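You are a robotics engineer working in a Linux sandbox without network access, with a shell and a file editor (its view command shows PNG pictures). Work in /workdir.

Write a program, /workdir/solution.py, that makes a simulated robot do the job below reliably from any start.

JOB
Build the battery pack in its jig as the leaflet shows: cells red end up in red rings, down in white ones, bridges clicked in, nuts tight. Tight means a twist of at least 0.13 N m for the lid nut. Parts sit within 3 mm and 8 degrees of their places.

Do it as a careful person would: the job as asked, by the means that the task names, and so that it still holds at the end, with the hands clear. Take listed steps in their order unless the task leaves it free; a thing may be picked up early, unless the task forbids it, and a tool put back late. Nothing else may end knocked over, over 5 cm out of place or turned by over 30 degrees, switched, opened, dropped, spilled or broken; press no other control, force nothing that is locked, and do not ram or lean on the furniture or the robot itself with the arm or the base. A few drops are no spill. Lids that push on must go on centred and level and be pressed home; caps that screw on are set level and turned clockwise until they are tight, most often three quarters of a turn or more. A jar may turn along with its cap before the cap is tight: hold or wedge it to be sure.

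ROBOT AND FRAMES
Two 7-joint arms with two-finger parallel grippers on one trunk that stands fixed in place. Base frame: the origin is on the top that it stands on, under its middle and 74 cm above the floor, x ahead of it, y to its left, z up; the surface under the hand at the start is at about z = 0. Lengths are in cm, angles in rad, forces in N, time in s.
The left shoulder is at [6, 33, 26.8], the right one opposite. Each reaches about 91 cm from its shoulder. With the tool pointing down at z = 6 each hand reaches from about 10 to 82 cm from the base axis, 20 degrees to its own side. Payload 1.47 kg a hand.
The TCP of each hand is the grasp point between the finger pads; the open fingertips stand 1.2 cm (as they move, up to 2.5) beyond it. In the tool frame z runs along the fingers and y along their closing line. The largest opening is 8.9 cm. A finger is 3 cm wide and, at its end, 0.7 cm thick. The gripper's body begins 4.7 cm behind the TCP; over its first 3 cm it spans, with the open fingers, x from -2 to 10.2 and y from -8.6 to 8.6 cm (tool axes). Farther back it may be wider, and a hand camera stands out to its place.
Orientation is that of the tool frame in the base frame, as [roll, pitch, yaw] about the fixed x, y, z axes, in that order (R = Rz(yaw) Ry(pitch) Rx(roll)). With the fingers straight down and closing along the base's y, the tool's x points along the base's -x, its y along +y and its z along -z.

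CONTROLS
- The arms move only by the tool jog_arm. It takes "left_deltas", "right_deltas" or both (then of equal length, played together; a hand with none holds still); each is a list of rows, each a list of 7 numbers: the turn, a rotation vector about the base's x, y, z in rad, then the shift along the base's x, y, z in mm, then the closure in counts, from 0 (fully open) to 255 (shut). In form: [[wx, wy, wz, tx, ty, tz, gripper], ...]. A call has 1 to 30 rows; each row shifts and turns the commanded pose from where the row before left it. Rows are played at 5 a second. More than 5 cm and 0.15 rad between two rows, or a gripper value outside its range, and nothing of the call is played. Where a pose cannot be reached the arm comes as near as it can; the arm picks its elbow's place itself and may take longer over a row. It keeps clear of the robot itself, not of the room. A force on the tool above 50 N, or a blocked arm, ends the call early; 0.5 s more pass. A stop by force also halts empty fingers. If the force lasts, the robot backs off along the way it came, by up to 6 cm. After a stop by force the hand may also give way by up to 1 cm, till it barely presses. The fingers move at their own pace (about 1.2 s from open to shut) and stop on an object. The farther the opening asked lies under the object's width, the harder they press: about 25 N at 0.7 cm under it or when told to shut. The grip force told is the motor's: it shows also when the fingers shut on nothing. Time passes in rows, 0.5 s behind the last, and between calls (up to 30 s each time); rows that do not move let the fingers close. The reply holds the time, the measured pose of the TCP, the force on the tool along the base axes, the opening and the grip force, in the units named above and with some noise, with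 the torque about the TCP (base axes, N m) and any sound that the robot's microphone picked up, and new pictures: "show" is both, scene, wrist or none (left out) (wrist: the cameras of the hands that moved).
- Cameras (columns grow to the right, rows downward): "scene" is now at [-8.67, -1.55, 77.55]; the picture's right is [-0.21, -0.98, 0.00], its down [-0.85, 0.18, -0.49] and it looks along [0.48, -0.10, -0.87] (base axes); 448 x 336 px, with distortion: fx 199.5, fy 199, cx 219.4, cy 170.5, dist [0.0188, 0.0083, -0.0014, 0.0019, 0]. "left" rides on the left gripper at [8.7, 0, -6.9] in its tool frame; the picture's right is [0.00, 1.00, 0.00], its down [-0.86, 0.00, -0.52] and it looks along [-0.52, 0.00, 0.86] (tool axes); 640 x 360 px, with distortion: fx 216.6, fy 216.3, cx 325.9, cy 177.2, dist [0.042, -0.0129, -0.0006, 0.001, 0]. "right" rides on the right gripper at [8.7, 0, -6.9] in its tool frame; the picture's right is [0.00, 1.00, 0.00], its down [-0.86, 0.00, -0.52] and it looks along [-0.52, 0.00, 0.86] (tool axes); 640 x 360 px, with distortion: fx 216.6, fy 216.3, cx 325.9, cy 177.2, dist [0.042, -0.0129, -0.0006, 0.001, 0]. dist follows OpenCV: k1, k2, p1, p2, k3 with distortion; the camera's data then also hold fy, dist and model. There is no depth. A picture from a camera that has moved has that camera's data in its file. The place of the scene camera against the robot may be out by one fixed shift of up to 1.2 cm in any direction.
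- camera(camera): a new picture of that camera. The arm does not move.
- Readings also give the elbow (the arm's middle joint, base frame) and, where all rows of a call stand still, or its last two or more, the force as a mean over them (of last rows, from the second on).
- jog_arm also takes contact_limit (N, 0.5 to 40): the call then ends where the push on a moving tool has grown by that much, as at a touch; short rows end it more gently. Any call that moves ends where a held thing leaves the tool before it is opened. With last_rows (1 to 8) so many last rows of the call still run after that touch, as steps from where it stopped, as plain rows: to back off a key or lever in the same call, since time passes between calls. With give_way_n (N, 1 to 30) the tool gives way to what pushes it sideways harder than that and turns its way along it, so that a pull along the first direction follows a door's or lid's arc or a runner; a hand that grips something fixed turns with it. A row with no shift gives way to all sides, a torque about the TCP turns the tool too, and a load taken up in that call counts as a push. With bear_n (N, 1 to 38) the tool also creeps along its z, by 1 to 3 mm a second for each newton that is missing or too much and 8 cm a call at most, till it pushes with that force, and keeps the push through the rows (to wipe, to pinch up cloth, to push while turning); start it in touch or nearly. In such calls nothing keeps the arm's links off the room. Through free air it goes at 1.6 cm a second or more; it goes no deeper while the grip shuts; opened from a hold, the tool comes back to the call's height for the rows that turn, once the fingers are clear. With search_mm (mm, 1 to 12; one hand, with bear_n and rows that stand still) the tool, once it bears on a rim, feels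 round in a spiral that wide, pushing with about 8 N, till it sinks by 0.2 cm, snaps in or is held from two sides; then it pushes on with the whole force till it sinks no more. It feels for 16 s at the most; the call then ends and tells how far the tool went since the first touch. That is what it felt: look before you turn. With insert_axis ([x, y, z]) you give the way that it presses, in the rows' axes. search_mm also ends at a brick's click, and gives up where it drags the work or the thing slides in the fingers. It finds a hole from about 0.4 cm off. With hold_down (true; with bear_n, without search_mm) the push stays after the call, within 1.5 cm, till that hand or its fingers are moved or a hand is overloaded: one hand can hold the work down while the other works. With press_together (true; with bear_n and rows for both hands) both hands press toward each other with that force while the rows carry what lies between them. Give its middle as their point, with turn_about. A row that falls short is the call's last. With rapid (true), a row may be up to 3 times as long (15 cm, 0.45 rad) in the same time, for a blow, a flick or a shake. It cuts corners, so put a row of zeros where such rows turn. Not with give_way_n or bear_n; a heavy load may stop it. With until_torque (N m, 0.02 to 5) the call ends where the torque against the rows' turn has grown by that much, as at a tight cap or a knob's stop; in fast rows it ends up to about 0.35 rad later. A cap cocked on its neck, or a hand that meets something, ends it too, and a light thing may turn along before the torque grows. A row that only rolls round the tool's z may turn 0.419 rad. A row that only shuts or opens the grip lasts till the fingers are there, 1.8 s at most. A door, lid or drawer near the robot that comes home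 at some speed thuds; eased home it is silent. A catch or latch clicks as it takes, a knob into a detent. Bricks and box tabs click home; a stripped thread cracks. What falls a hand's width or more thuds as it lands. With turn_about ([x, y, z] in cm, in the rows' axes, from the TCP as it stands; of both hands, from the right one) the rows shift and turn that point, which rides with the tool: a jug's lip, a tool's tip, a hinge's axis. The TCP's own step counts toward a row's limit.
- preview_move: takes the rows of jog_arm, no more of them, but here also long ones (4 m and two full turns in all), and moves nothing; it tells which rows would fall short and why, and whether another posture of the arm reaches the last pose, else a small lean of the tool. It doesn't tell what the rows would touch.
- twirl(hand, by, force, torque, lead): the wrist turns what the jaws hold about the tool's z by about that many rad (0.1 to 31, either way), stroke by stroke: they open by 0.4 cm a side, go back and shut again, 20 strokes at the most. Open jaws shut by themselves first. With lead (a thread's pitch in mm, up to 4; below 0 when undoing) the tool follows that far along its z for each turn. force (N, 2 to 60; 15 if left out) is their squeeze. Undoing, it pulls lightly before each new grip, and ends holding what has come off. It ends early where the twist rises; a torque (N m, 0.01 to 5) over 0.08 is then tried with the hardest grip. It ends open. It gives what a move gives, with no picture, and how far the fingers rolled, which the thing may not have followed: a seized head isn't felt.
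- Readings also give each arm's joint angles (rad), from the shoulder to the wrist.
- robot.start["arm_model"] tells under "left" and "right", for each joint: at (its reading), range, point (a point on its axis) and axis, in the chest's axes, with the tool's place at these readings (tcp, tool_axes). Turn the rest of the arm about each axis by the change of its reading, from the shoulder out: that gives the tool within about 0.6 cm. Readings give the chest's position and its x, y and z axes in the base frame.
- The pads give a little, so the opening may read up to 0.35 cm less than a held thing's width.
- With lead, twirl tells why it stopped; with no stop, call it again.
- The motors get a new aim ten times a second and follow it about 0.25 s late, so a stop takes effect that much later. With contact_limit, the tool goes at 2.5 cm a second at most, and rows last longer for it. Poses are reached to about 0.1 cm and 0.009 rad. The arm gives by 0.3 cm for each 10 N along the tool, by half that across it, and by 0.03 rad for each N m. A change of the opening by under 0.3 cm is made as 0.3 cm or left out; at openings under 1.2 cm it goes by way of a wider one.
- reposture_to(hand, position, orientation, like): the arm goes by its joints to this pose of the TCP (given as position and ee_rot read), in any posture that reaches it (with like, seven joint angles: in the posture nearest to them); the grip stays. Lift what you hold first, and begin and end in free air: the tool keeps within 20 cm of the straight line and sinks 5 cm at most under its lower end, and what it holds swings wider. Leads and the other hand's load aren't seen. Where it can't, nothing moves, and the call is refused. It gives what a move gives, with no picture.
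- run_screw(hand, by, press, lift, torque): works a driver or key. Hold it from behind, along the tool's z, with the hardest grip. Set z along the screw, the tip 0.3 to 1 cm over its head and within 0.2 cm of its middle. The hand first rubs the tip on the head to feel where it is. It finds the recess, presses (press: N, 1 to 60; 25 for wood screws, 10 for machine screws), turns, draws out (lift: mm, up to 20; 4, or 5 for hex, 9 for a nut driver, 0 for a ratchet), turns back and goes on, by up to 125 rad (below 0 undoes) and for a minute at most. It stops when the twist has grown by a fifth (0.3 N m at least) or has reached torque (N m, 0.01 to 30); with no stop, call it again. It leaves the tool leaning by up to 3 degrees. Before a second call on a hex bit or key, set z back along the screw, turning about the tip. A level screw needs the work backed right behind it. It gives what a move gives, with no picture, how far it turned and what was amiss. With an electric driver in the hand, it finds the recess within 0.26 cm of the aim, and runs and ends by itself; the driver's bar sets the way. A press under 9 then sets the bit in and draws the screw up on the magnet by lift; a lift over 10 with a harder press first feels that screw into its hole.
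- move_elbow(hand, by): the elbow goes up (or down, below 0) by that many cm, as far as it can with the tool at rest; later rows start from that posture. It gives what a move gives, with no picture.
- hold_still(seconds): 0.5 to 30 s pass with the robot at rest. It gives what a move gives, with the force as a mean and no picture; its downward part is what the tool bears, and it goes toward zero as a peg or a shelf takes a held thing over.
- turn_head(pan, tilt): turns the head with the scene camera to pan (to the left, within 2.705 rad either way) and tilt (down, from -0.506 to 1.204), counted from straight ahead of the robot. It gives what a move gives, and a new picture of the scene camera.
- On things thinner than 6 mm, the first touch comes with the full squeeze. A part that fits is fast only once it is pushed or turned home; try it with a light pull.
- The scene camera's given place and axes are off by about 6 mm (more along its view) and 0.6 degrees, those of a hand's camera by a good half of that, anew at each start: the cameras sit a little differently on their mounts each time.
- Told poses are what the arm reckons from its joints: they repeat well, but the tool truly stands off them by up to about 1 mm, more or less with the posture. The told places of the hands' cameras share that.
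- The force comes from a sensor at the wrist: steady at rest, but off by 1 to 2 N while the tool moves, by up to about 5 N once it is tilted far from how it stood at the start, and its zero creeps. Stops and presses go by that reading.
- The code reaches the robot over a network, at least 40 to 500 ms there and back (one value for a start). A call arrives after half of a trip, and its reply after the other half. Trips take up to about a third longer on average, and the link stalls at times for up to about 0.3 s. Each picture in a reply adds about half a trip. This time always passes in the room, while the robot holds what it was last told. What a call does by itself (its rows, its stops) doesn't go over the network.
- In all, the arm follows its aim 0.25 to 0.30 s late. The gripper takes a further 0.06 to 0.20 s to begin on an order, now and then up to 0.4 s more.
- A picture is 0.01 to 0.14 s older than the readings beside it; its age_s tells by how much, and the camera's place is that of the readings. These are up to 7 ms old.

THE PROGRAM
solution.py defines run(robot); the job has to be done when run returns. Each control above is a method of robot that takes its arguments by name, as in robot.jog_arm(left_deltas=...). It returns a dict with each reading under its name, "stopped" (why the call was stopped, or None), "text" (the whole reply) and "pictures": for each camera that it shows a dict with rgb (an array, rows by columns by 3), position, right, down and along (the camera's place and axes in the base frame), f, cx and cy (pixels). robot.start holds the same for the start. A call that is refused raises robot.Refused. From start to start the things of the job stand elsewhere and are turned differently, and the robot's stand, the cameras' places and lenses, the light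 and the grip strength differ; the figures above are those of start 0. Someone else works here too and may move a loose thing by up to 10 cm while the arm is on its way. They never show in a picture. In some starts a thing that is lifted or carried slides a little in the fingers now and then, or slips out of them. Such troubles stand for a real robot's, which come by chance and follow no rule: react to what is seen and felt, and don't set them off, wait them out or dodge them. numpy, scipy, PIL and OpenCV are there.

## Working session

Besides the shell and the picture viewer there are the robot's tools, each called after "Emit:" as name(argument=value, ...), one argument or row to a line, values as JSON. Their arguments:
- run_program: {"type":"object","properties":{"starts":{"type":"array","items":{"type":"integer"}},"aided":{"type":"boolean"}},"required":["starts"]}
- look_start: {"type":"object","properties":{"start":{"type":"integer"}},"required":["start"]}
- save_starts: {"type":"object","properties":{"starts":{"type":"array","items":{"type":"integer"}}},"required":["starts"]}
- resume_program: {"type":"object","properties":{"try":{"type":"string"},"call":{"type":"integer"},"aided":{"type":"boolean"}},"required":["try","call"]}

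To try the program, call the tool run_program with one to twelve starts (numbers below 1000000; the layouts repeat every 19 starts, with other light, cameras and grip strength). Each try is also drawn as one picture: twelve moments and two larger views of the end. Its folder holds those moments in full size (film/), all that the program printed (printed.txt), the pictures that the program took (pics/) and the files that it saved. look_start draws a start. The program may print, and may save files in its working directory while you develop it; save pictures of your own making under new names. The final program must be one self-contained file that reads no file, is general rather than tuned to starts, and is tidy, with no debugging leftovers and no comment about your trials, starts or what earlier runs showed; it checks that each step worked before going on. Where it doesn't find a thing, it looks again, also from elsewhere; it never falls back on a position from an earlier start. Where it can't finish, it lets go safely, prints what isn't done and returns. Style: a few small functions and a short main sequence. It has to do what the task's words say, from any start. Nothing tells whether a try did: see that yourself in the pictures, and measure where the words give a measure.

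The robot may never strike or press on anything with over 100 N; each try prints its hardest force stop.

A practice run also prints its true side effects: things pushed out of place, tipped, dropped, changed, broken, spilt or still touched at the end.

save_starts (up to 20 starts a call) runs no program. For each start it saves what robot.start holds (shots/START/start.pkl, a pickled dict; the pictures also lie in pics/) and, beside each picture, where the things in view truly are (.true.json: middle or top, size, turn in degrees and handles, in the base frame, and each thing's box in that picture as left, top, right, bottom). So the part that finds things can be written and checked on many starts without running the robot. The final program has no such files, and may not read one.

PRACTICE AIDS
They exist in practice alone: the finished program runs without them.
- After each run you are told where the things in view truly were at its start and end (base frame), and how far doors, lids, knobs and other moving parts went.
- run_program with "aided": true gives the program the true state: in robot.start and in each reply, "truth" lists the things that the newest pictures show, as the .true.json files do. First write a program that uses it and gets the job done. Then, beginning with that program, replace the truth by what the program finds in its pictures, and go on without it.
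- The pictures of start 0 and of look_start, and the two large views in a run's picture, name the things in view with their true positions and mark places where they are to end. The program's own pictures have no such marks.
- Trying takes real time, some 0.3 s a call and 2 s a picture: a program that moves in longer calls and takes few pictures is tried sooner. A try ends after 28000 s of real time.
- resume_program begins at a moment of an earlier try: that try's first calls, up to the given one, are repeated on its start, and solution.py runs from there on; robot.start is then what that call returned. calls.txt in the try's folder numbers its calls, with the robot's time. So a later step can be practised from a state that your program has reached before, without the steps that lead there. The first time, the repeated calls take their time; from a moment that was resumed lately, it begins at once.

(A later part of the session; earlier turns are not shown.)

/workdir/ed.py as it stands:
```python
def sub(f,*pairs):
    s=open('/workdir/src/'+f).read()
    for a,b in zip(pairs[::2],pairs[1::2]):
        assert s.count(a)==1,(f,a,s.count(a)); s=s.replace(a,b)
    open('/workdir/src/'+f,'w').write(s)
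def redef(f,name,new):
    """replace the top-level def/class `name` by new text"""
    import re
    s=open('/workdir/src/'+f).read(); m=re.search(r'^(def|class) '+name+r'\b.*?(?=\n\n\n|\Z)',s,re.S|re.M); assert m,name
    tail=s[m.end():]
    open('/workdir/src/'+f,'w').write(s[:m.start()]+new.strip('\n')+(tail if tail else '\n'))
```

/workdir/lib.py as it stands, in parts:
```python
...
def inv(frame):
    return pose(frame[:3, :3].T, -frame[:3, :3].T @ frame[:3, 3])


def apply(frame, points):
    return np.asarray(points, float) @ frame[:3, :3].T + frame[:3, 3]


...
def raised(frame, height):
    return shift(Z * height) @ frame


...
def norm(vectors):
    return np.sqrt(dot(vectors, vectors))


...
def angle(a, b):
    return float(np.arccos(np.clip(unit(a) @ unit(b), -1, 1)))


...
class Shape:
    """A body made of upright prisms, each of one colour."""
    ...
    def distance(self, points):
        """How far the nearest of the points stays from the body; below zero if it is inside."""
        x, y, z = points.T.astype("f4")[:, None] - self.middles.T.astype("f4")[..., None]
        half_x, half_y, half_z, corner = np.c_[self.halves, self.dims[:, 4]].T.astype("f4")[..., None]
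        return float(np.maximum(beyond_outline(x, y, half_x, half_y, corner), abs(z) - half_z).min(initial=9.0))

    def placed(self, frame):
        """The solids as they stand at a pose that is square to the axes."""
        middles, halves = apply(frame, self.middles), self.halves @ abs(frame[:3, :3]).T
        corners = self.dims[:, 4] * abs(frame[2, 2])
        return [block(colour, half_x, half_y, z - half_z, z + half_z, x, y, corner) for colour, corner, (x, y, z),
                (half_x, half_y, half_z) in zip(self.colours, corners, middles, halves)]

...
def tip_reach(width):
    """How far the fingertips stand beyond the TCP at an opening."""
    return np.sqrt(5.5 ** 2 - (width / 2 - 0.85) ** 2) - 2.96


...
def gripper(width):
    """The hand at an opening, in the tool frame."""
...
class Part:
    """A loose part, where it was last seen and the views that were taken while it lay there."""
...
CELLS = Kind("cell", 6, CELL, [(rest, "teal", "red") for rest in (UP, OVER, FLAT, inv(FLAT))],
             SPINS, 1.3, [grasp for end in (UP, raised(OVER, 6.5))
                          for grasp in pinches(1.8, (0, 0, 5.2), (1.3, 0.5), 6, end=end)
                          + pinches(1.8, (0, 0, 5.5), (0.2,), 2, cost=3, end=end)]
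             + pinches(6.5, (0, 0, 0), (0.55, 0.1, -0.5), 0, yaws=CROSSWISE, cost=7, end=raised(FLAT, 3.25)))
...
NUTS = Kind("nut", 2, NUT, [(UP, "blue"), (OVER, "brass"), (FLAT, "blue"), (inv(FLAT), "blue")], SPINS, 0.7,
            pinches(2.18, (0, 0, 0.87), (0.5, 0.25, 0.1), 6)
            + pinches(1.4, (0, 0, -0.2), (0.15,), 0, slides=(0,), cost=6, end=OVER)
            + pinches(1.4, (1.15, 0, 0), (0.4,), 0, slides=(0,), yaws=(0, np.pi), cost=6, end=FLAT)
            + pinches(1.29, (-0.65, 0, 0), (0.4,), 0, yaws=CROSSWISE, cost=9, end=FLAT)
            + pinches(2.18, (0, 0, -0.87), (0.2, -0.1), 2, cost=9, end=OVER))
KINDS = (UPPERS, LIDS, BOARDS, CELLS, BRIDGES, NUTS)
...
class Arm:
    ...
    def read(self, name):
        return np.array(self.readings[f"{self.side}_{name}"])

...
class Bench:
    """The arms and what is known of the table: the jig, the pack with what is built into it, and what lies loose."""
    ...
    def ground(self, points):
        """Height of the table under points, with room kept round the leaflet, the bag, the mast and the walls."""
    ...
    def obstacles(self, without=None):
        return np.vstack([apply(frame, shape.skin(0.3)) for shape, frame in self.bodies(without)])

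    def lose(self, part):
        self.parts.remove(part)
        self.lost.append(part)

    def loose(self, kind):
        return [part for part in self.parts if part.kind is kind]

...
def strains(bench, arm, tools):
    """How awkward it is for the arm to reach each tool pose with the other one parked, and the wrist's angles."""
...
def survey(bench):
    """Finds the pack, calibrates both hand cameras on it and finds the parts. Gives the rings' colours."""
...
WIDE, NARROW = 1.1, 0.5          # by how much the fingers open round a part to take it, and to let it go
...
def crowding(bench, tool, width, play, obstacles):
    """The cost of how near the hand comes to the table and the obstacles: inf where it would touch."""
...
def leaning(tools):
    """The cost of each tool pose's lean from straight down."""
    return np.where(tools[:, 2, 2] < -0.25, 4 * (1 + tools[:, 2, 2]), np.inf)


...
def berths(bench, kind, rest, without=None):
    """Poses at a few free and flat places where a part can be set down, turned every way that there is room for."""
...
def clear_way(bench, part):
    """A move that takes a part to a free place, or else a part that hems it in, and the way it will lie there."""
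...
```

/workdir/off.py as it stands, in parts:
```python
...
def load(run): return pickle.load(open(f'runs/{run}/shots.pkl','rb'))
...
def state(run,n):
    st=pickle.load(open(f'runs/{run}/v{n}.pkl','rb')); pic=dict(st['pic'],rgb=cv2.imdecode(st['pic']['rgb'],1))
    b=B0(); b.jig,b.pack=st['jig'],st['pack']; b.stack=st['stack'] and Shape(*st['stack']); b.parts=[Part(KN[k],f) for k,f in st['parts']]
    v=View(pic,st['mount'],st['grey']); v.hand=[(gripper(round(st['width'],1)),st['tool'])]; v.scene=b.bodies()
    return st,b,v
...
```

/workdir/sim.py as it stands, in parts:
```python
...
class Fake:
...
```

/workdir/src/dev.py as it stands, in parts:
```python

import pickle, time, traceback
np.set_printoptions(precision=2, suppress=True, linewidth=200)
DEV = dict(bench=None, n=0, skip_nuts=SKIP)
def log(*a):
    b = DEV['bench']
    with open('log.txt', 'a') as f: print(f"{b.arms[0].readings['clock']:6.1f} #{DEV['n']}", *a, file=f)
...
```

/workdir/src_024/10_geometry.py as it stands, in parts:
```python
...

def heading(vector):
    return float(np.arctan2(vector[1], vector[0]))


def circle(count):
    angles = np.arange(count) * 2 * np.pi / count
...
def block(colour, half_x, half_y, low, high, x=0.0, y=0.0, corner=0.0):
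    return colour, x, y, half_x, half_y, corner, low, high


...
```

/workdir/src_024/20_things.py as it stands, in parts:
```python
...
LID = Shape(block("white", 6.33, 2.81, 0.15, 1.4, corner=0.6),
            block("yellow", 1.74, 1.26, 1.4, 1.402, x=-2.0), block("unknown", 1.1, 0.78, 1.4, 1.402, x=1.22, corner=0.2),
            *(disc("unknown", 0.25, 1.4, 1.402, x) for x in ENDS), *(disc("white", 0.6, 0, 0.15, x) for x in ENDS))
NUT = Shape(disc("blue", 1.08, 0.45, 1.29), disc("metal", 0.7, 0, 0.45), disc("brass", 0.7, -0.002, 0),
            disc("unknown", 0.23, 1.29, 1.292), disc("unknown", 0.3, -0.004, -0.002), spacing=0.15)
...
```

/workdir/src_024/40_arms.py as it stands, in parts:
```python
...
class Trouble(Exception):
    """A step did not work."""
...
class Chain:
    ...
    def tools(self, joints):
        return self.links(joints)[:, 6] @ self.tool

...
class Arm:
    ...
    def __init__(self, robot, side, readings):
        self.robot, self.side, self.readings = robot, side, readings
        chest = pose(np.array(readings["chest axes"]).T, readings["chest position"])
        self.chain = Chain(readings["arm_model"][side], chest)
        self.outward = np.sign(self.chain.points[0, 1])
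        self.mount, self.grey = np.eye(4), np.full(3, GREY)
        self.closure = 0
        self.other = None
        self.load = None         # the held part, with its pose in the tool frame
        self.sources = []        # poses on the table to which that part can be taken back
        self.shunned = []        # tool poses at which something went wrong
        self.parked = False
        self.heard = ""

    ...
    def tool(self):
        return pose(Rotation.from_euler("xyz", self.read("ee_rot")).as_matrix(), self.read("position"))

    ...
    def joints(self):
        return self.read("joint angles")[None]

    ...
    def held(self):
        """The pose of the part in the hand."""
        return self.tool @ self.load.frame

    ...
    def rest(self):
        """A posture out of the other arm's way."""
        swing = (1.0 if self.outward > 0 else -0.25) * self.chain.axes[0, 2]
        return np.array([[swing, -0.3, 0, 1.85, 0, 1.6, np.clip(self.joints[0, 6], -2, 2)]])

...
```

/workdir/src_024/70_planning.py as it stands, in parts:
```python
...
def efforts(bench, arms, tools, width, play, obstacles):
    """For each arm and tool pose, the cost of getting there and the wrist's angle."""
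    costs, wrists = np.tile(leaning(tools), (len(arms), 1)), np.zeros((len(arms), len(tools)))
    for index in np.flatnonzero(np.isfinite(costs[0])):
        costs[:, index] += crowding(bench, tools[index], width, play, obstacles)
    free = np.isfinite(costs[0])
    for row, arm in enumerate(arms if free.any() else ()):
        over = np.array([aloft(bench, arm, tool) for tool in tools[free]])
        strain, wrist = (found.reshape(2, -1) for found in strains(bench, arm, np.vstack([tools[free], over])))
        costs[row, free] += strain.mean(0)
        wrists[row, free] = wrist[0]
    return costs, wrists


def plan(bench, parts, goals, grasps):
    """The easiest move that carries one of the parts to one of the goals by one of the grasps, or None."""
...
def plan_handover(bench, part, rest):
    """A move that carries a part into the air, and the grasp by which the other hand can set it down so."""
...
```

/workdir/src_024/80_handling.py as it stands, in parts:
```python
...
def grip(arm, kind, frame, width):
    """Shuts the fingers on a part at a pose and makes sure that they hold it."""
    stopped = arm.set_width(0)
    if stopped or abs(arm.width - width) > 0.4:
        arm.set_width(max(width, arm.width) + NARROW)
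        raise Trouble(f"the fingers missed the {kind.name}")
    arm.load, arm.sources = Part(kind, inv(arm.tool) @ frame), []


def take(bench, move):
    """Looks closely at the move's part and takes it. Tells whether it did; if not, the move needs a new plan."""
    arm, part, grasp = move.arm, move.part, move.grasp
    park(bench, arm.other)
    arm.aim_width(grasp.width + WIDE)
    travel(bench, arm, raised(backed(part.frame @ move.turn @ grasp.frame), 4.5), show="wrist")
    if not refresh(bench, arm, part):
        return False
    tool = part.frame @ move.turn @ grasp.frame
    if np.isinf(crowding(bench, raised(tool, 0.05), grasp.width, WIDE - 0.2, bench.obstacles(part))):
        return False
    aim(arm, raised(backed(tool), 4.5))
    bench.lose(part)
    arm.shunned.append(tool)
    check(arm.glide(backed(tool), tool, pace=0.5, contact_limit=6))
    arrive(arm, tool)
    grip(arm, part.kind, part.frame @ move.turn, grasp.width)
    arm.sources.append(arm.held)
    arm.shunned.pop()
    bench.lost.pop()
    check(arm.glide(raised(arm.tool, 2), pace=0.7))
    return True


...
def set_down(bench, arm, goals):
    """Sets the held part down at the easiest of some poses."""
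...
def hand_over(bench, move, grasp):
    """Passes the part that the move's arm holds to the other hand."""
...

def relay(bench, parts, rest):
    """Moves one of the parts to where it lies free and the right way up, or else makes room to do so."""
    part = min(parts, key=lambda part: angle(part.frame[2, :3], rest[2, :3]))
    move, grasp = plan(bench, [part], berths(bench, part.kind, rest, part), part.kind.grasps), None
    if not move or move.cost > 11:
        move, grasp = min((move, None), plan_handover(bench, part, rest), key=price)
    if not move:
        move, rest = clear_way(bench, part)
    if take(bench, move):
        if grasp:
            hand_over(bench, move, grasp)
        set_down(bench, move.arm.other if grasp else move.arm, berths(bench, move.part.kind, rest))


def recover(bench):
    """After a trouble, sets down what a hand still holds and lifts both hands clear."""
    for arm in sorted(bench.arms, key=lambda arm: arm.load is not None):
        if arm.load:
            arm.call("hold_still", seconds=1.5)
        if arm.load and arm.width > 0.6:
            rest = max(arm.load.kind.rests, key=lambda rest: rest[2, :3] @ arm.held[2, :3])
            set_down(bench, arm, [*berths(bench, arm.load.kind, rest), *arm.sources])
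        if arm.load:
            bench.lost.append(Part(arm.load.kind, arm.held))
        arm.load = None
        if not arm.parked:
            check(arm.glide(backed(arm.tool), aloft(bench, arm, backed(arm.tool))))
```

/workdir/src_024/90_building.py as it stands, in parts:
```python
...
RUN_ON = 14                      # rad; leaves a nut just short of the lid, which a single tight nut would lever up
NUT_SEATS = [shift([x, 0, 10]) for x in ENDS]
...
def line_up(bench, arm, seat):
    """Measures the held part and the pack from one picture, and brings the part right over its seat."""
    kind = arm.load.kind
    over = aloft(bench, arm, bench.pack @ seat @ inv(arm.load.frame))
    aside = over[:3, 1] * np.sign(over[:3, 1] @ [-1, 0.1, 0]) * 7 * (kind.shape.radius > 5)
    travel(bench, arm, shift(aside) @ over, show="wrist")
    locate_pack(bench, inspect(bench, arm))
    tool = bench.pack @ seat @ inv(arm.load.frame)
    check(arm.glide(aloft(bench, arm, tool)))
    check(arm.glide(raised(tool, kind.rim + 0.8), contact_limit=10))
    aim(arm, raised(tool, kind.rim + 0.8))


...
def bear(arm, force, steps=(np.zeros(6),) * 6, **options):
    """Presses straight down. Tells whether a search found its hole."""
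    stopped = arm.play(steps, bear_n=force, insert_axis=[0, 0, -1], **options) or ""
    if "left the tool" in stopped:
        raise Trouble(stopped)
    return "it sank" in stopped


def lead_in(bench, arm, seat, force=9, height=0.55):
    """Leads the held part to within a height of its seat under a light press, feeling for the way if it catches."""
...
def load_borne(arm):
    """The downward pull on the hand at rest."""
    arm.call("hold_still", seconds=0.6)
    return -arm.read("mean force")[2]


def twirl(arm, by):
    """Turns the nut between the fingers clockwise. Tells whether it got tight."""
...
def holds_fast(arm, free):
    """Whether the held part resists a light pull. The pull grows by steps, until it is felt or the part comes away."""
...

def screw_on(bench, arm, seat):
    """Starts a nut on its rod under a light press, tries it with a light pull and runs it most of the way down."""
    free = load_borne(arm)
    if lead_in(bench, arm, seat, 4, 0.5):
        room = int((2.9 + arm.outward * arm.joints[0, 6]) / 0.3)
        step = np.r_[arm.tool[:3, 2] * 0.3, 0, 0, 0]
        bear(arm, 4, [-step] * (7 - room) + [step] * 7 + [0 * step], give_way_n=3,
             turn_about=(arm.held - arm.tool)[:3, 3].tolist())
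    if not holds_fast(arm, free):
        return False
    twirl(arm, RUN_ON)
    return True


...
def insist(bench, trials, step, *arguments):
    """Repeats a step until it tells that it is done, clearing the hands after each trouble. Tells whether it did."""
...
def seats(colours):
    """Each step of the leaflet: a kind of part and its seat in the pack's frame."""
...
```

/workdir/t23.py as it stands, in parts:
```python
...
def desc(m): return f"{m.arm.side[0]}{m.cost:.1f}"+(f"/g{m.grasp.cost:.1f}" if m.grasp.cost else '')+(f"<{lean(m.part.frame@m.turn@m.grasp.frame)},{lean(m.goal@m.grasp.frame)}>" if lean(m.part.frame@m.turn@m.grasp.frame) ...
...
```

```bash
cd /workdir; export OMP_NUM_THREADS=1; cat > t60.py <<'E'
from off import *
from t23 import Fake,desc
import time
run='024_start2007'
st,b0,v=state(run,249)
b=Bench(Fake(2007%19)); b.jig,b.pack,b.stack=b0.jig,b0.pack,b0.stack; b.parts=b0.parts
for k in KINDS: b.built+=[k]*(k.count-len(b.loose(k)))
p=[p for p in b.parts if p.kind is CELLS][0]
m,r=clear_way(b,p)
L=berths(b,CELLS,r,p)
obs=b.obstacles(p)
for fr in (L[0],L[7],L[10]):
  print(fr[:3,3],fr[:3,2])
  for g in CELLS.grasps:
    if g.frame[2,2]<0.4 or g.cost>6: continue
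    starts=fr@CELLS.turns@g.frame
    if np.isinf(leaning(starts).min()): continue
    s=starts[starts[:,2,2].argmin()]
    pts=apply(s,gripper(g.width).corners); c=crowding(b,s,g.width,WIDE,obs)
    if (pts[:,2]-b.ground(pts)).min()>-0.1: print('  ',round(g.cost,1),s[:3,3].round(1),s[:3,2].round(2),c,(pts[:,2]-b.ground(pts)).min().round(2),[strains(b,a,s[None])[0] for a in b.arms])
E
python3 t60.py | head -70; for s in 2 3; do grep -l . runs/0{17,18,19,20,21,22,23}_start*/log.txt 2>/dev/null | while read f; do n=$(echo $f | sed 's/.*start\([0-9]*\).*/\1/'); if [ $((n%19)) = $s ]; then echo $f; grep -m3 "plan.*w1.8 lean [3-9][0-9]" $f | cut -c1-150; fi; done; done
```

```text
[26.58 23.43  0.89] [1. 0. 0.]
   4.2 [26.6 23.4  2.7] [ 0.87  0.   -0.5 ] 1.517990992772884 0.12 [array([inf]), array([inf])]
   4.4 [27.1 23.4  3. ] [ 0.71  0.   -0.71] inf 0.12 [array([inf]), array([inf])]
   4.7 [27.6 23.4  3.1] [ 0.5   0.   -0.87] 1.311245676945676 0.16 [array([inf]), array([inf])]
   4.7 [27.6 23.4  3.1] [ 0.5  -0.   -0.87] 1.3112456769456782 0.16 [array([inf]), array([inf])]
   5.3 [26.  23.4  2.8] [ 0.87  0.   -0.5 ] 0.8330911203196822 0.27 [array([inf]), array([inf])]
[37.47 -9.78  1.69] [0. 1. 0.]
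   4.2 [37.5 -9.8  3.5] [-0.    0.87 -0.5 ] 1.5179909927728827 0.12 [array([inf]), array([inf])]
   4.4 [37.5 -9.3  3.8] [-0.    0.71 -0.71] inf 0.12 [array([6.91]), array([6.81])]
   4.7 [37.5 -8.7  3.9] [-0.    0.5  -0.87] inf 0.16 [array([1.46]), array([1.65])]
   4.7 [37.5 -8.7  3.9] [ 0.    0.5  -0.87] inf 0.16 [array([1.3]), array([1.65])]
   5.3 [ 37.5 -10.4   3.6] [-0.    0.87 -0.5 ] 0.8330911203196831 0.27 [array([inf]), array([inf])]
[37.47 -3.28  1.69] [-0. -1.  0.]
   4.2 [37.5 -3.3  3.5] [-0.   -0.87 -0.5 ] inf 0.12 [array([inf]), array([inf])]
   4.4 [37.5 -3.8  3.8] [-0.   -0.71 -0.71] inf 0.12 [array([6.91]), array([6.47])]
   4.7 [37.5 -4.3  3.9] [-0.   -0.5  -0.87] 1.311245676945677 0.16 [array([1.63]), array([1.44])]
   4.7 [37.5 -4.3  3.9] [-0.   -0.5  -0.87] 1.3112456769456795 0.16 [array([1.63]), array([1.32])]
   5.3 [37.5 -2.7  3.6] [-0.   -0.87 -0.5 ] 0.9893883986425511 0.27 [array([inf]), array([inf])]
runs/019_start78/log.txt
 194.1 #65 plan_handover left cost 7.7 g4.3 w1.8 lean 30,64 yaw -89,130 from [18.84 24.96  0.89]
runs/020_start97/log.txt
 216.0 #66 plan_handover left cost 7.7 g4.3 w1.8 lean 30,64 yaw -90,130 from [19.02 25.07  0.89]
runs/022_start135/log.txt
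 201.8 #61 plan_handover left cost 10.3 g4.7 w1.8 lean 30,64 yaw -89,130 from [19.04 24.92  0.89]
runs/020_start98/log.txt
 218.2 #67 plan left cost 14.5 g6.1 w1.8 lean 33,60 yaw 172,-120 from [11.56 19.06  0.89]
runs/021_start117/log.txt
 205.8 #64 plan left cost 17.2 g6.1 w1.8 lean 33,60 yaw 171,-120 from [11.59 18.87  0.89]
 252.3 #76 plan left cost 18.3 g6.1 w1.8 lean 33,60 yaw -31,30 from [ 3.17 21.36  0.89]
 319.0 #95 plan left cost 20.8 g6.1 w1.8 lean 33,60 yaw 149,-90 from [ 3.15 21.51  0.89]
runs/022_start136/log.txt
 197.3 #64 plan_handover left cost 10.8 g4.7 w1.8 lean 30,64 yaw 178,-50 from [11.53 19.07  0.89]
```

```bash
cd /workdir; export OMP_NUM_THREADS=1; python3 --version; cat > /tmp/e.py <<'E'
from ed import *
redef('70_planning.py','crowding','''def clearance(bench, tool, width, play, obstacles):
    """How near the hand comes to the table and the obstacles as it opens round a part and shuts."""
    tips = np.mgrid[-1.5:1.6:0.5, -1:2:2, 1:2].reshape(3, -1).T * [1, (width + play) / 2 + 0.7, tip_reach(width)]
    points = apply(tool, np.vstack([gripper(width).corners, tips]))
    room = (points[:, 2] - bench.ground(points)).min()
    if room > 0:
        points = apply(inv(tool), obstacles)
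        points = points[(points[:, 2] < 3.5) & (norm(points[:, :2]) < 12)]
        room = min(room, gripper(round(width + play, 1)).distance(points))
    return room
''')
sub('70_planning.py','''        costs[:, index] += crowding(bench, tools[index], width, play, obstacles)
''','''        room = clearance(bench, tools[index], width, play, obstacles)
        costs[:, index] += 2.5 * np.exp(-room / 0.25) if room > 0.12 else np.inf
''')
sub('80_handling.py','''    if np.isinf(crowding(bench, raised(tool, 0.05), grasp.width, WIDE - 0.2, bench.obstacles(part))):
''','''    if clearance(bench, tool, grasp.width, WIDE, bench.obstacles(part)) < 0.03:
''','''    arm.load, arm.sources = Part(kind, inv(arm.tool) @ frame), []
''','''    arm.load = Part(kind, inv(arm.tool) @ frame)
''','''    arm.sources.append(arm.held)
''','','''            rest = max(arm.load.kind.rests, key=lambda rest: rest[2, :3] @ arm.held[2, :3])
            set_down(bench, arm, [*berths(bench, arm.load.kind, rest), *arm.sources])
''','''            kind = arm.load.kind
            rests = np.vstack([rest @ kind.turns for rest in kind.rests])
            set_down(bench, arm, berths(bench, kind, rests[(rests @ inv(arm.load.frame))[:, 2, 2].argmin()]))
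''','''sets down what a hand still holds and lifts both hands clear."""''','''sets down what a hand still holds, with the hand as upright as can be, and lifts the hands."""''')
sub('40_arms.py','''        self.sources = []        # poses on the table to which that part can be taken back
''','')
redef('80_handling.py','clear_way','''def righting(bench, part, rest):
    """A move that takes a part to lie free and the right way up, and the other hand's grasp if that has to help."""
    move = plan(bench, [part], berths(bench, part.kind, rest, part), part.kind.grasps)
    if move and move.cost < 11:
        return move, None
    return min((move, None), plan_handover(bench, part, rest), key=price)


def clear_way(bench, part, rest):
    """A move that takes a part to a place where it can be righted, or else takes away a part that hems it in."""
    skin = apply(part.frame, part.kind.shape.skin(0.5))
    hemming = [other for other in bench.parts
               if other is not part and other.kind.shape.distance(apply(inv(other.frame), skin)) < 2.5]
    for other in part, *hemming:
        ups = (other.frame @ other.kind.turns)[:, 2, :3]
        for way in sorted(other.kind.rests, key=lambda way: -(ups @ way[2, :3]).max())[:2]:
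            goals = berths(bench, other.kind, way, other)
            while move := plan(bench, [other], goals, other.kind.grasps):
                if other is not part or righting(bench, Part(part.kind, move.goal), rest)[0]:
                    return move
                goals = goals[(goals != move.goal).any((1, 2))]
    bench.lose(part)
    raise Trouble(f"there is no way to take the {part.kind.name}")
''')
redef('80_handling.py','relay','''def relay(bench, parts, rest):
    """Moves one of the parts to where it lies free and the right way up, or else makes room to do so."""
    part = min(parts, key=lambda part: angle(part.frame[2, :3], rest[2, :3]))
    move, grasp = righting(bench, part, rest)
    if not move:
        move = clear_way(bench, part, rest)
        if take(bench, move):
            set_down(bench, move.arm, [move.goal])
    elif take(bench, move):
        if grasp:
            hand_over(bench, move, grasp)
        set_down(bench, move.arm.other if grasp else move.arm, berths(bench, part.kind, rest))
''')
redef('90_building.py','screw_on','''def wind(arm):
    """Turns the held nut a third of the way round under a light press, so that its thread catches."""
    room = int((2.9 + arm.outward * arm.joints[0, 6]) / 0.3)
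    step = np.r_[arm.tool[:3, 2] * 0.3, 0, 0, 0]
    bear(arm, 4, [-step] * (7 - room) + [step] * 7 + [0 * step], give_way_n=3,
         turn_about=(arm.held - arm.tool)[:3, 3].tolist())


def screw_on(bench, arm, seat):
    """Starts a nut on its rod, tries it with a light pull and runs it most of the way down."""
    free = load_borne(arm)
    if lead_in(bench, arm, seat, 4, 0.5):
        wind(arm)
    if not holds_fast(arm, free):
        return False
    twirl(arm, RUN_ON)
    return True
''')
sub('90_building.py','''    if not holds_fast(arm, free):
        raise Trouble("a nut lay loose on its rod")''','''    wind(arm)
    if not holds_fast(arm, free):
        raise Trouble("a nut lay loose on its rod")''')
redef('90_building.py','build','''def add(bench, kind, seat):
    """Puts a part of the kind into its seat and counts it as a piece of the pack."""
    if not insist(bench, 14, attempt, kind, seat):
        raise Trouble(f"the {kind.name} could not be fitted")
    bench.stack = Shape(*bench.stack.solids, *kind.shape.placed(seat))
    bench.built.append(kind)


def fasten(bench, seat):
    """Tightens a nut. One that does not get tight is looked for and fitted anew."""
    for _ in range(3):
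        if bench.built.count(NUTS) < NUTS.count:
            add(bench, NUTS, seat)
        if insist(bench, 2, tighten, seat):
            return
        bench.built.remove(NUTS)
        bench.stack = Shape(*(solid for solid in bench.stack.solids if solid not in NUTS.shape.placed(seat)))
    raise Trouble("a nut did not get tight")


def build(bench):
    """Goes through the leaflet's steps."""
    for kind, seat in seats(survey(bench)):
        add(bench, kind, seat)
    for seat in NUT_SEATS[1], NUT_SEATS[0], NUT_SEATS[1]:
        fasten(bench, seat)
''')
E
PYTHONPATH=. python3 /tmp/e.py; ./build.sh; grep -n "crowding\|sources" src/*.py t50.py t58.py t23.py; cat t50.py
cat > t60.py <<'E'
from off import *
from t23 import Fake,desc
import time
run='024_start2007'
st,b0,v=state(run,249)
b=Bench(Fake(2007%19)); b.jig,b.pack,b.stack=b0.jig,b0.pack,b0.stack; b.parts=b0.parts
for k in KINDS: b.built+=[k]*(k.count-len(b.loose(k)))
p=[p for p in b.parts if p.kind is CELLS][0]
t=time.time(); m=clear_way(b,p,CELLS.rests[1]); print(desc(m),m.goal,time.time()-t)
s=NUT_SEATS[0]; S=Shape(*b.stack.solids,*NUTS.shape.placed(s),*NUTS.shape.placed(NUT_SEATS[1])); print(len(S.solids),len([x for x in S.solids if x not in NUTS.shape.placed(s)]))
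E
python3 t60.py
```

```text
Python 3.13.15
"""t50 [layouts]: dry run of all travels of a build on the kinematic robot"""
from t23 import *
def dry(n):
    b=bench_of(n); R=b.arms[0].robot; out=[]; t0=time.time()
    def go(arm,goal,tag):
        R.worst=0; R.log=[]; t=R.t
        try: park(b,arm.other); travel(b,arm,goal)
        except Trouble as e: out.append(f'{tag}!{e}')
        if R.log or R.worst>12 or R.t-t>16: out.append(f"{tag}{arm.side[0]}:{'R'*len(R.log)}w{R.worst:.0f}t{R.t-t:.0f}")
    for arm in b.arms[::-1]:
        side=arm.outward
        for x,y,yaw in ((-8,0,0),(-2,-7,np.pi/2),(-8,-2,np.pi)): go(arm,vantage(b,arm,apply(b.jig,(side*x,y,0)),27,side*yaw)[1],'cal')
    for kind,seat in seats(['red','white']*3):
        for it in range(3):
            parts=b.loose(kind); level=[p for p in parts if kind is not NUTS or p.frame[2,2]>0.998]
            grasps=[g for g in kind.grasps if g.cost<(0.1 if kind is NUTS else 3) and (seat@g.frame)[2,2]<-0.8]
            m=plan(b,level,b.pack@seat@kind.turns,grasps); direct=bool(m) and (m.cost<=10 or it>0); g=None
            if not direct:
                rest=kind.rests[int(seat[2,2]<0)]; p=min(parts,key=lambda part:angle(part.frame[2,:3],rest[2,:3])); B=berths(b,kind,rest,p); m=plan(b,[p],B,kind.grasps)
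                if not m: m,g=plan_handover(b,p,rest)
                if not m: out.append('NONE '+kind.name); b.parts.remove(p); break
                out.append(f"[{'HAND' if g else 'RELAY'} {kind.name} {m.cost:.1f}]")
            tool=m.part.frame@m.turn@m.grasp.frame; arm=m.arm
            go(arm,raised(backed(tool),4.5),kind.name[:2]+'T'); arm.glide(backed(tool),tool); arm.load=Part(kind,inv(m.grasp.frame)); arm.glide(raised(tool,2))
            if g:
                go(arm,m.goal@m.grasp.frame,'give'); t2=arm.held@g.frame; R.worst=0; R.log=[]
                try: travel(b,arm.other,backed(t2,14))
                except Trouble as e: out.append(f'taker!{e}')
                out.append(f'taker {R.log} {R.worst:.0f}'); arm.other.glide(t2); arm.load=None; arm.glide(backed(arm.tool,14)); m.part.frame=B[0]; arm.other.glide(backed(t2,3)); continue
            end=m.goal@m.grasp.frame; go(arm,aloft(b,arm,end),kind.name[:2]+'P'); arm.glide(end); arm.load=None; arm.glide(backed(end),raised(backed(end),5))
            if direct: b.parts.remove(m.part); break
            m.part.frame=m.goal
        b.stack=Shape(*b.stack.solids,*kind.shape.placed(seat))
    print(n,f'real {time.time()-t0:.0f}s robot {R.t:.0f}s',*out,flush=True)
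if __name__=='__main__':
    from multiprocessing import Pool
    Pool(2).map(dry,[int(a) for a in sys.argv[1:]] or range(19),1)
r5.4/g3.4 [[-0.    0.5  -0.87 32.64]
 [-0.   -0.87 -0.5  25.06]
 [-1.    0.    0.    0.89]
 [ 0.    0.    0.    1.  ]] 22.05363631248474
46 41
```

```bash
cd /workdir; export OMP_NUM_THREADS=1; (python3 t50.py > t50.out 2>&1 &); cat src/30_vision.py; awk 'length>120{print FILENAME": "FNR": "length}' src/[0-9]*.py; python3 -m pyflakes lib.py 2>&1 | head; python3 - <<'E'
import re,ast
s=open('/workdir/lib.py').read(); t=ast.parse(s)
names=set()
for n in ast.walk(t):
    if isinstance(n,(ast.FunctionDef,ast.ClassDef)): names.add(n.name)
    if isinstance(n,ast.Name) and isinstance(n.ctx,ast.Store): names.add(n.id)
    if isinstance(n,ast.Attribute) and isinstance(n.ctx,ast.Store): names.add(n.attr)
    if isinstance(n,ast.arg): names.add(n.arg)
print([n for n in names if len(re.findall(r'\b'+n+r'\b',s))<2])
E
```

```text
# ---------------------------------------------------------------- seeing

def tone(rgb):
    """Two hue figures and the brightness of colours that are told relative to the jig's grey."""
    return np.log(np.asarray(rgb, "f4") + 0.06) @ np.array([[1, 0, 1 / 3], [-1, -1, 1 / 3], [0, 1, 1 / 3]], "f4")


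TONES = {name: tone(rgb) for name, rgb in COLOURS.items()}
SCATTER = np.vstack([np.zeros(9), np.random.default_rng(0).normal(size=(39, 9))])


def likeness(tones, ideal):
    """How well tones match ideal ones, from 0 to 1, allowing for shade and for paler or deeper hues."""
    red, blue, light = np.moveaxis(ideal.astype("f4") + 1e-4, -1, 0)
    depth = np.hypot(red, blue)
    redder, bluer, lighter = tones[..., 0] - red, tones[..., 1] - blue, tones[..., 2] - light
    along = (redder * red + bluer * blue) / depth / np.maximum(0.05 + 0.28 * depth, 0.12)
    across = (redder * blue - bluer * red) / depth / (0.12 + 0.08 * depth)
    return np.exp(-0.5 * (along ** 2 + across ** 2 + (lighter / (0.3 + 0.15 * (light < -0.6))) ** 2))


def paint(shape, view, frame, solids, faces):
    """The tones that faces of a posed shape should have in a view: darker the less they look up, nan if unknown."""
    shade = 0.55 * (1 - np.clip(shape.FACES @ frame[2, :3], 0, 1))[faces] * (solids >= 0)
    return view.expected(np.array([COLOURS[colour] for colour in shape.colours])[solids], shade[:, None])


class View:
    """A picture with its camera's pose and the bodies that may hide things in it."""

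    def __init__(self, picture, mount, grey):
        axes = np.column_stack([picture[name] for name in ("right", "down", "along")])
        self.told = pose(rot(rotvec(axes)), picture["position"])
        self.camera = self.told @ mount
        self.focal = np.array([picture["f"], picture.get("fy", picture["f"])])
        self.centre = np.array([picture["cx"], picture["cy"]])
        self.lens = np.array(picture.get("dist", np.zeros(5)), float)
        self.rgb = cv2.GaussianBlur(np.asarray(picture["rgb"], "f4"), (0, 0), 0.6)
        self.size = np.array(self.rgb.shape[1::-1])
        self.grey = grey
        self.hand = []
        self.scene = []

    def pixels(self, points):
        """Pixels of points that are given in the camera's frame."""
        x, y = (np.clip(points[..., axis] / np.maximum(points[..., 2], 1e-3), -2, 2) for axis in (0, 1))
        k1, k2, p1, p2, k3 = self.lens
        square = np.minimum(x * x + y * y, 3.5)
        swell = 1 + square * (k1 + square * (k2 + square * k3)) + 2 * (p2 * x + p1 * y)
        return np.stack([x * swell + square * p2, y * swell + square * p1], -1) * self.focal + self.centre

    def project(self, points):
        return self.pixels(apply(inv(self.camera), points))

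    def rays(self, pixels):
        """Directions in the base frame in which pixels look."""
        points = np.c_[(pixels - self.centre) / self.focal, np.ones(len(pixels))]
        for _ in range(5):
            points[:, :2] += (pixels - self.pixels(points)) / self.focal
        return unit(points) @ self.camera[:3, :3].T

    def shows(self, pixels, margin=3):
        return ((pixels > margin) & (pixels < self.size - 1 - margin)).all(-1)

    def colour_at(self, pixels):
        grid = np.asarray(pixels, "f4").reshape(-1, pixels.shape[-2], 2)
        found = cv2.remap(self.rgb, grid, None, cv2.INTER_LINEAR, borderMode=cv2.BORDER_REPLICATE)
        return found.reshape(*pixels.shape[:-1], 3) / self.grey.astype("f4")

    def expected(self, rgb, shade):
        """The tones in which colours show under some shade. A bright picture cuts off the brightest."""
        return tone(np.minimum(np.add(rgb, 0.06) * np.exp(-shade) - 0.06, 255 / self.grey))

    def depth(self, rays, bodies):
        """How far each ray runs before it meets one of the bodies."""
        nearest = np.full(len(rays), np.inf)
        for shape, frame in bodies:
            sight = apply(frame, shape.middle) - self.camera[:3, 3]
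            close = sight @ sight - (rays @ sight) ** 2 < shape.radius ** 2
            if close.any():
                eye = apply(inv(frame), self.camera[:3, 3])
                nearest[close] = np.minimum(nearest[close], shape.cast(eye, rays[close] @ frame[:3, :3])[0])
        return nearest

    def balance(self, points):
        """Takes the plate's grey from those of the points that show it."""
        pixels = self.project(points)
        colours = self.colour_at(pixels)[self.shows(pixels)] * self.grey
        tones = tone(colours / GREY)
        plain = (norm(tones[:, :2]) < 0.25) & (tones[:, 2] > -0.55)
        if plain.sum() > 40:
            self.grey = np.median(colours[plain], 0)

    def unexplained(self, colour):
        """Two layers: how well each pixel matches the colour, and whether it is free of known bodies."""
        free = np.ones(self.rgb.shape[:2], "u1")
        for index, (shape, frame) in enumerate(self.hand + self.scene):
            for name, dims, (ring, _) in zip(shape.colours, shape.dims, shape.outlines):
                points = apply(inv(self.camera) @ frame, np.vstack([ring + Z * level for level in dims[5:]]))
                if (index < len(self.hand) or name == colour) and points[:, 2].min() > 0.5:
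                    cv2.fillConvexPoly(free, cv2.convexHull(self.pixels(points).round().astype("i4")), 0)
        free = cv2.erode(free, np.ones((3, 3), "u1"))
        tones = tone(self.rgb / self.grey)
        shades = (0, 0.6) if colour in ("teal", "red", "orange", "brass") else (0,)
        ideals = [TONES[colour]] if colour == "white" else [self.expected(COLOURS[colour], shade) for shade in shades]
        match = np.max([likeness(tones, ideal) for ideal in ideals], 0)
        match *= match > np.maximum(likeness(tones, TONES["mat"]), likeness(tones, TONES["plate"] - 0.1 * Z))
        return np.dstack([match * free, free]).astype("f4")

    def sees(self, points, slack=0.25):
        """Which points lie in the picture with nothing known in front of them."""
        sight = points - self.camera[:3, 3]
        free = self.depth(unit(sight), self.hand + self.scene) > norm(sight) - slack
        return free & self.shows(self.project(points))


def visible_edges(shape, view, frame):
    """Edge points of a posed shape that show in a view, their normals there and the tones to each side."""
    eye = apply(inv(frame), view.camera[:3, 3])
    points, tangents, owner = shape.rims(eye)
    sight, distance = unit(points - eye), norm(points - eye)
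    across = unit(np.cross(sight, tangents)) / view.focal[0]
    rays = np.vstack([sight + across * step for step in (-2.2, -0.7, 0.7, 2.2)])
    depths, solids, faces = (found.reshape(4, -1) for found in shape.cast(eye, rays))
    colour, capped = shape.colours[solids], faces >= 16
    crease = (capped[1] != capped[2]) & (capped[0] == capped[1]) & (capped[2] == capped[3])
    crease &= (colour[0] == colour[1]) & (colour[2] == colour[3]) & (colour[1] != "unknown")
    keep = ((colour[1] != colour[2]) | crease) & (solids[1:3] == owner).any(0)
    keep &= ((solids == owner) | (depths > distance - 0.35))[1:3].all(0)
    points, tangents, across = points[keep], tangents[keep], across[keep] * distance[keep, None]
    pixels = view.project(apply(frame, points))
    along = unit(view.project(apply(frame, points + 0.01 * tangents)) - pixels)
    normals = along[:, ::-1] * [1, -1]
    normals *= np.sign(((view.project(apply(frame, points + across)) - pixels) * normals).sum(1))[:, None]
    free = view.sees(apply(frame, np.vstack([points - 2 * across, points + 2 * across]))).reshape(2, -1).all(0)
    before, after = (paint(shape, view, frame, solids[side], faces[side])[keep][free] for side in (1, 2))
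    return points[free], pixels[free], normals[free], before, after


def match_edges(shape, view, frame, reach):
    """Visible edge points, their normals in the picture, and how far along these edges show, with what merit."""
    points, pixels, normals, before, after = visible_edges(shape, view, frame)
    if not len(points):
        return points, normals, np.zeros((0, 3)), np.zeros((0, 3))
    steps = np.arange(-2 * reach - 4, 2 * reach + 5) / 2
    line, along = pixels[:, None] + steps[:, None] * normals[:, None], normals[:, None, ::-1] * [1, -1]
    profile = sum(view.colour_at(line + side * along) for side in (-1, 0, 1)) / 3
    tones, roots = tone(profile), np.sqrt(profile)
    slope, sharp = norm(roots[:, 5:-3] - roots[:, 3:-5]), norm(profile[:, 5:-3] - profile[:, 3:-5])
    merit = slope / (slope + 0.08) * np.pad((slope[:, 1:-1] >= slope[:, :-2]) & (slope[:, 1:-1] > slope[:, 2:]),
                                            ((0, 0), (1, 1)))
    shadow = np.concatenate([(tones[:, 2 * reach] - before)[:, 2], (tones[:, -1 - 2 * reach] - after)[:, 2]])
    shadow = np.clip(np.median([0, *shadow[np.isfinite(shadow)]]), -0.6, 0.1) * Z
    for ideal, own, other in ((before, tones[:, :-8], tones[:, 8:]), (after, tones[:, 8:], tones[:, :-8])):
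        here, there = (likeness(side - shadow, ideal[:, None]) for side in (own, other))
        merit *= np.nan_to_num((0.1 + 0.9 * np.sqrt(here)) * np.clip(1 + 2 * (here - there), 0.1, 1), nan=1.0)
    best = np.argsort(-merit[:, 1:-1], axis=1)[:, :3] + 1
    left, middle, right = (np.take_along_axis(sharp, best + step, 1) for step in (-1, 0, 1))
    fine = np.clip(0.5 * (left - right) / np.minimum(left - 2 * middle + right, -1e-6), -1, 1)
    return points, normals, steps[best + 4] + fine / 2, np.take_along_axis(merit, best, 1)


def consensus(slopes, offsets, merits, numbers, reach):
    """The change of the numbers that brings the most edge points onto edges, and the share of them that it does.

    The numbers count in their spreads. Several first guesses are refined side by side.
    """
    guesses = SCATTER[:len(SCATTER) if reach > 2 else 1, :len(numbers)]
    changes = guesses / np.hypot(1, norm(slopes.T) / np.sqrt(len(slopes)) * 2.5 / reach)
    for scale in np.linspace(max(1, reach / 4), max(0.4, reach / 8), 6):
        weights = merits / (1 + ((offsets - (changes @ slopes.T)[..., None]) / scale) ** 2) ** 2
        stiffness = (slopes.T * weights.sum(2)[:, None]) @ slopes + np.eye(len(numbers))
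        changes = np.linalg.solve(stiffness, (dot(weights, offsets) @ slopes - numbers)[..., None])[..., 0]
    hits = (np.minimum(merits / 0.3, 1) * np.exp(-0.5 * (offsets - (changes @ slopes.T)[..., None]) ** 2)).max(2)
    best = np.argmax(hits.sum(1) - dot(numbers + changes, numbers + changes))
    return changes[best], float(hits[best].mean())


def adjust(shape, views, place, spread, reaches):
    """Fits numbers to the pictures. place(numbers) gives the shape's pose and each view's camera."""
    def positions(numbers):
        frame, cameras = place(numbers @ steps)
        return np.concatenate([dot(view.pixels(apply(inv(camera) @ frame, points)), normals)
                               for view, camera, (points, normals, _, _) in zip(views, cameras, matches)])

    steps = np.diag(spread)[np.flatnonzero(spread)]
    numbers, support = np.zeros(len(steps)), 0.0
    for reach in reaches:
        frame, cameras = place(numbers @ steps)
        for view, camera in zip(views, cameras):
            view.camera = camera
        matches = [match_edges(shape, view, frame, reach) for view in views]
        offsets, merits = (np.vstack(column) for column in list(zip(*matches))[2:])
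        if len(merits) < 8:
            return numbers @ steps, 0.0
        here = positions(numbers)
        slopes = np.array([positions(numbers + step) - here for step in np.eye(len(steps)) / 100]).T * 100
        change, support = consensus(slopes, offsets, merits, numbers, reach)
        numbers += change
    return numbers @ steps, support


def fit(shape, views, frame, spread, reaches=(6, 3, 2), axes=np.eye(3)):
    """The pose near frame that the pictures show, and the share of its edges that they bear out.

    The spread tells how freely it may shift along and turn about each of the axes.
    """
    def place(numbers):
        step = np.r_[axes @ numbers[:3], axes @ numbers[3:]]
        return nudged(frame, step, apply(frame, shape.middle)), [view.camera for view in views]

    numbers, support = adjust(shape, views, place, spread, reaches)
    return place(numbers)[0], support


def standing_out(tones, ideal, table):
    """How well tones match ideal ones and differ from those of the table round them, in whose shade they may lie."""
    if len(table) < 10:
        return likeness(tones, ideal)
    table = np.median(table, 0)
    shade = np.clip(table[2] - TONES["mat" if table[1] > 0.12 else "plate"][2], -0.8, 0) * Z
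    return np.maximum(likeness(tones, ideal), likeness(tones, ideal + shade)) * (1 - likeness(tones, table) ** 2)


def colouring(shape, views, frame):
    """How well the pictures show each of the shape's main colours at a pose, from 0 to 1. Steel shows by its glint."""
    matches, colours = [np.zeros(0)], [[]]
    for view in views:
        corners = view.project(apply(frame, list(itertools.product(*zip(shape.low, shape.high)))))
        low, high = np.maximum(corners.min(0) - 2, 2), np.minimum(corners.max(0) + 2, view.size - 3)
        if (high - low).min() < 2:
            continue
        step = max(1.0, np.sqrt(np.prod(high - low) / 1500))
        grid = np.mgrid[low[0]:high[0]:step, low[1]:high[1]:step].T
        rays, rgb = view.rays(grid.reshape(-1, 2)), view.colour_at(grid)
        distance, solids, faces = shape.cast(apply(inv(frame), view.camera[:3, 3]), rays @ frame[:3, :3])
        tones, others = tone(rgb).reshape(-1, 3), view.depth(rays, view.hand + view.scene)
        table = tones[np.isinf(np.minimum(distance, others))]
        match = standing_out(tones, paint(shape, view, frame, solids, faces), table)
        span = int(0.55 * view.focal[0] / step / norm(view.camera[:3, 3] - frame[:3, 3])) * 2 + 3
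        glints = cv2.morphologyEx(rgb.min(2), cv2.MORPH_TOPHAT, np.ones((span, span))).ravel()
        match = np.where(shape.colours[solids] == "steel", 2 * glints, match)
        seen = (others > distance - 0.25) & np.isfinite(match)
        matches.append(np.minimum(match[seen] / 0.3, 1))
        colours.append(shape.colours[solids[seen]])
    matches, colours = np.concatenate(matches), np.concatenate(colours)
    shares = [matches[colours == colour].mean() for colour in set(colours) if np.mean(colours == colour) > 0.06]
    return float(np.prod(shares) ** (1 / len(shares))) if len(matches) > 20 else 0.0
src/20_things.py: 43: 121
python3.13: No module named pyflakes
['heading', 'run']
```

```bash
cd /workdir; export OMP_NUM_THREADS=1; sleep 200; cat t50.out | cut -c1-200; cat > /tmp/e.py <<'E'
from ed import *
sub('10_geometry.py','''def heading(vector):
    return float(np.arctan2(vector[1], vector[0]))


''','')
sub('20_things.py','''            block("yellow", 1.74, 1.26, 1.4, 1.402, x=-2.0), block("unknown", 1.1, 0.78, 1.4, 1.402, x=1.22, corner=0.2),
''','''            block("yellow", 1.74, 1.26, 1.4, 1.402, x=-2.0),
            block("unknown", 1.1, 0.78, 1.4, 1.402, x=1.22, corner=0.2),
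''')
sub('dev.py','''def log(*a):''','''def heading(v): return float(np.arctan2(v[1], v[0]))
def log(*a):''')
E
PYTHONPATH=. python3 /tmp/e.py; sed -i 's/^import pickle$/import pickle\ndef heading(v): return float(np.arctan2(v[1], v[0]))/' off.py; ./build.sh dev
```

```text
0 real 21s robot 262s calr:Rw0t14 call:Rw1t10 [RELAY bridge 4.4]
1 real 22s robot 279s calr:Rw1t14 call:Rw1t17 call:Rw1t10 brTr:Rw1t18 brTr:Rw1t10
2 real 28s robot 331s calr:Rw0t14 calr:Rw1t10 call:Rw1t17 call:Rw1t10 [HAND cell 10.3] taker [] 0 ceTr:Rw1t17 liPr:Rw1t10
3 real 43s robot 351s calr:Rw0t14 calr:Rw1t10 call:Rw0t17 call:Rw0t10 [HAND cell 10.8] taker [] 0 ceTr:Rw0t17 [RELAY bridge 6.8] brTr:Rw0t19 [RELAY nut 3.9]
5 real 19s robot 251s calr:Rw0t14 call:Rw1t10
4 real 40s robot 344s call:w1t18 call:Rw2t10 ceTr:Rw0t19 upTr:Rw0t10 [RELAY bridge 7.5] brTl:Rw1t22 [RELAY bridge 4.2] boTl:Rw1t10 [RELAY nut 3.4]
6 real 23s robot 287s calr:Rw1t14 call:Rw1t10 [RELAY bridge 5.9] liTr:Rw1t18
7 real 21s robot 254s call:w1t18 call:Rw2t10
8 real 38s robot 313s calr:Rw1t14 call:Rw0t17 call:Rw0t10 [RELAY bridge 6.6] brTr:Rw1t19 [RELAY nut 4.6]
9 real 37s robot 371s calr:Rw1t14 calr:Rw1t10 call:Rw0t17 call:Rw0t10 ceTr:Rw0t20 upTr:Rw0t10 [RELAY bridge 9.2] brTr:Rw2t10 brPr:Rw2t10 boTl:Rw1t20 [RELAY nut 10.8]
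11 real 21s robot 303s calr:Rw2t14 calr:Rw1t10 call:Rw0t17 call:Rw2t10 ceTr:Rw1t19 upTr:Rw0t10 brTl:Rw1t21
10 real 32s robot 330s calr:Rw2t14 calr:Rw1t10 call:Rw0t17 call:Rw0t10 [RELAY bridge 10.6] brTr:Rw4t21 [RELAY bridge 9.3] brTl:Rw1t10
13 real 16s robot 286s calr:Rw1t14 call:Rw1t10 brTl:Rw2t10 boTr:Rw1t18
12 real 23s robot 291s calr:Rw1t14 calr:Rw1t10 call:Rw1t17 call:Rw1t10 [RELAY bridge 7.5] liTr:Rw0t14
14 real 17s robot 261s calr:Rw1t14 call:Rw1t10 liTr:Rw1t18
```

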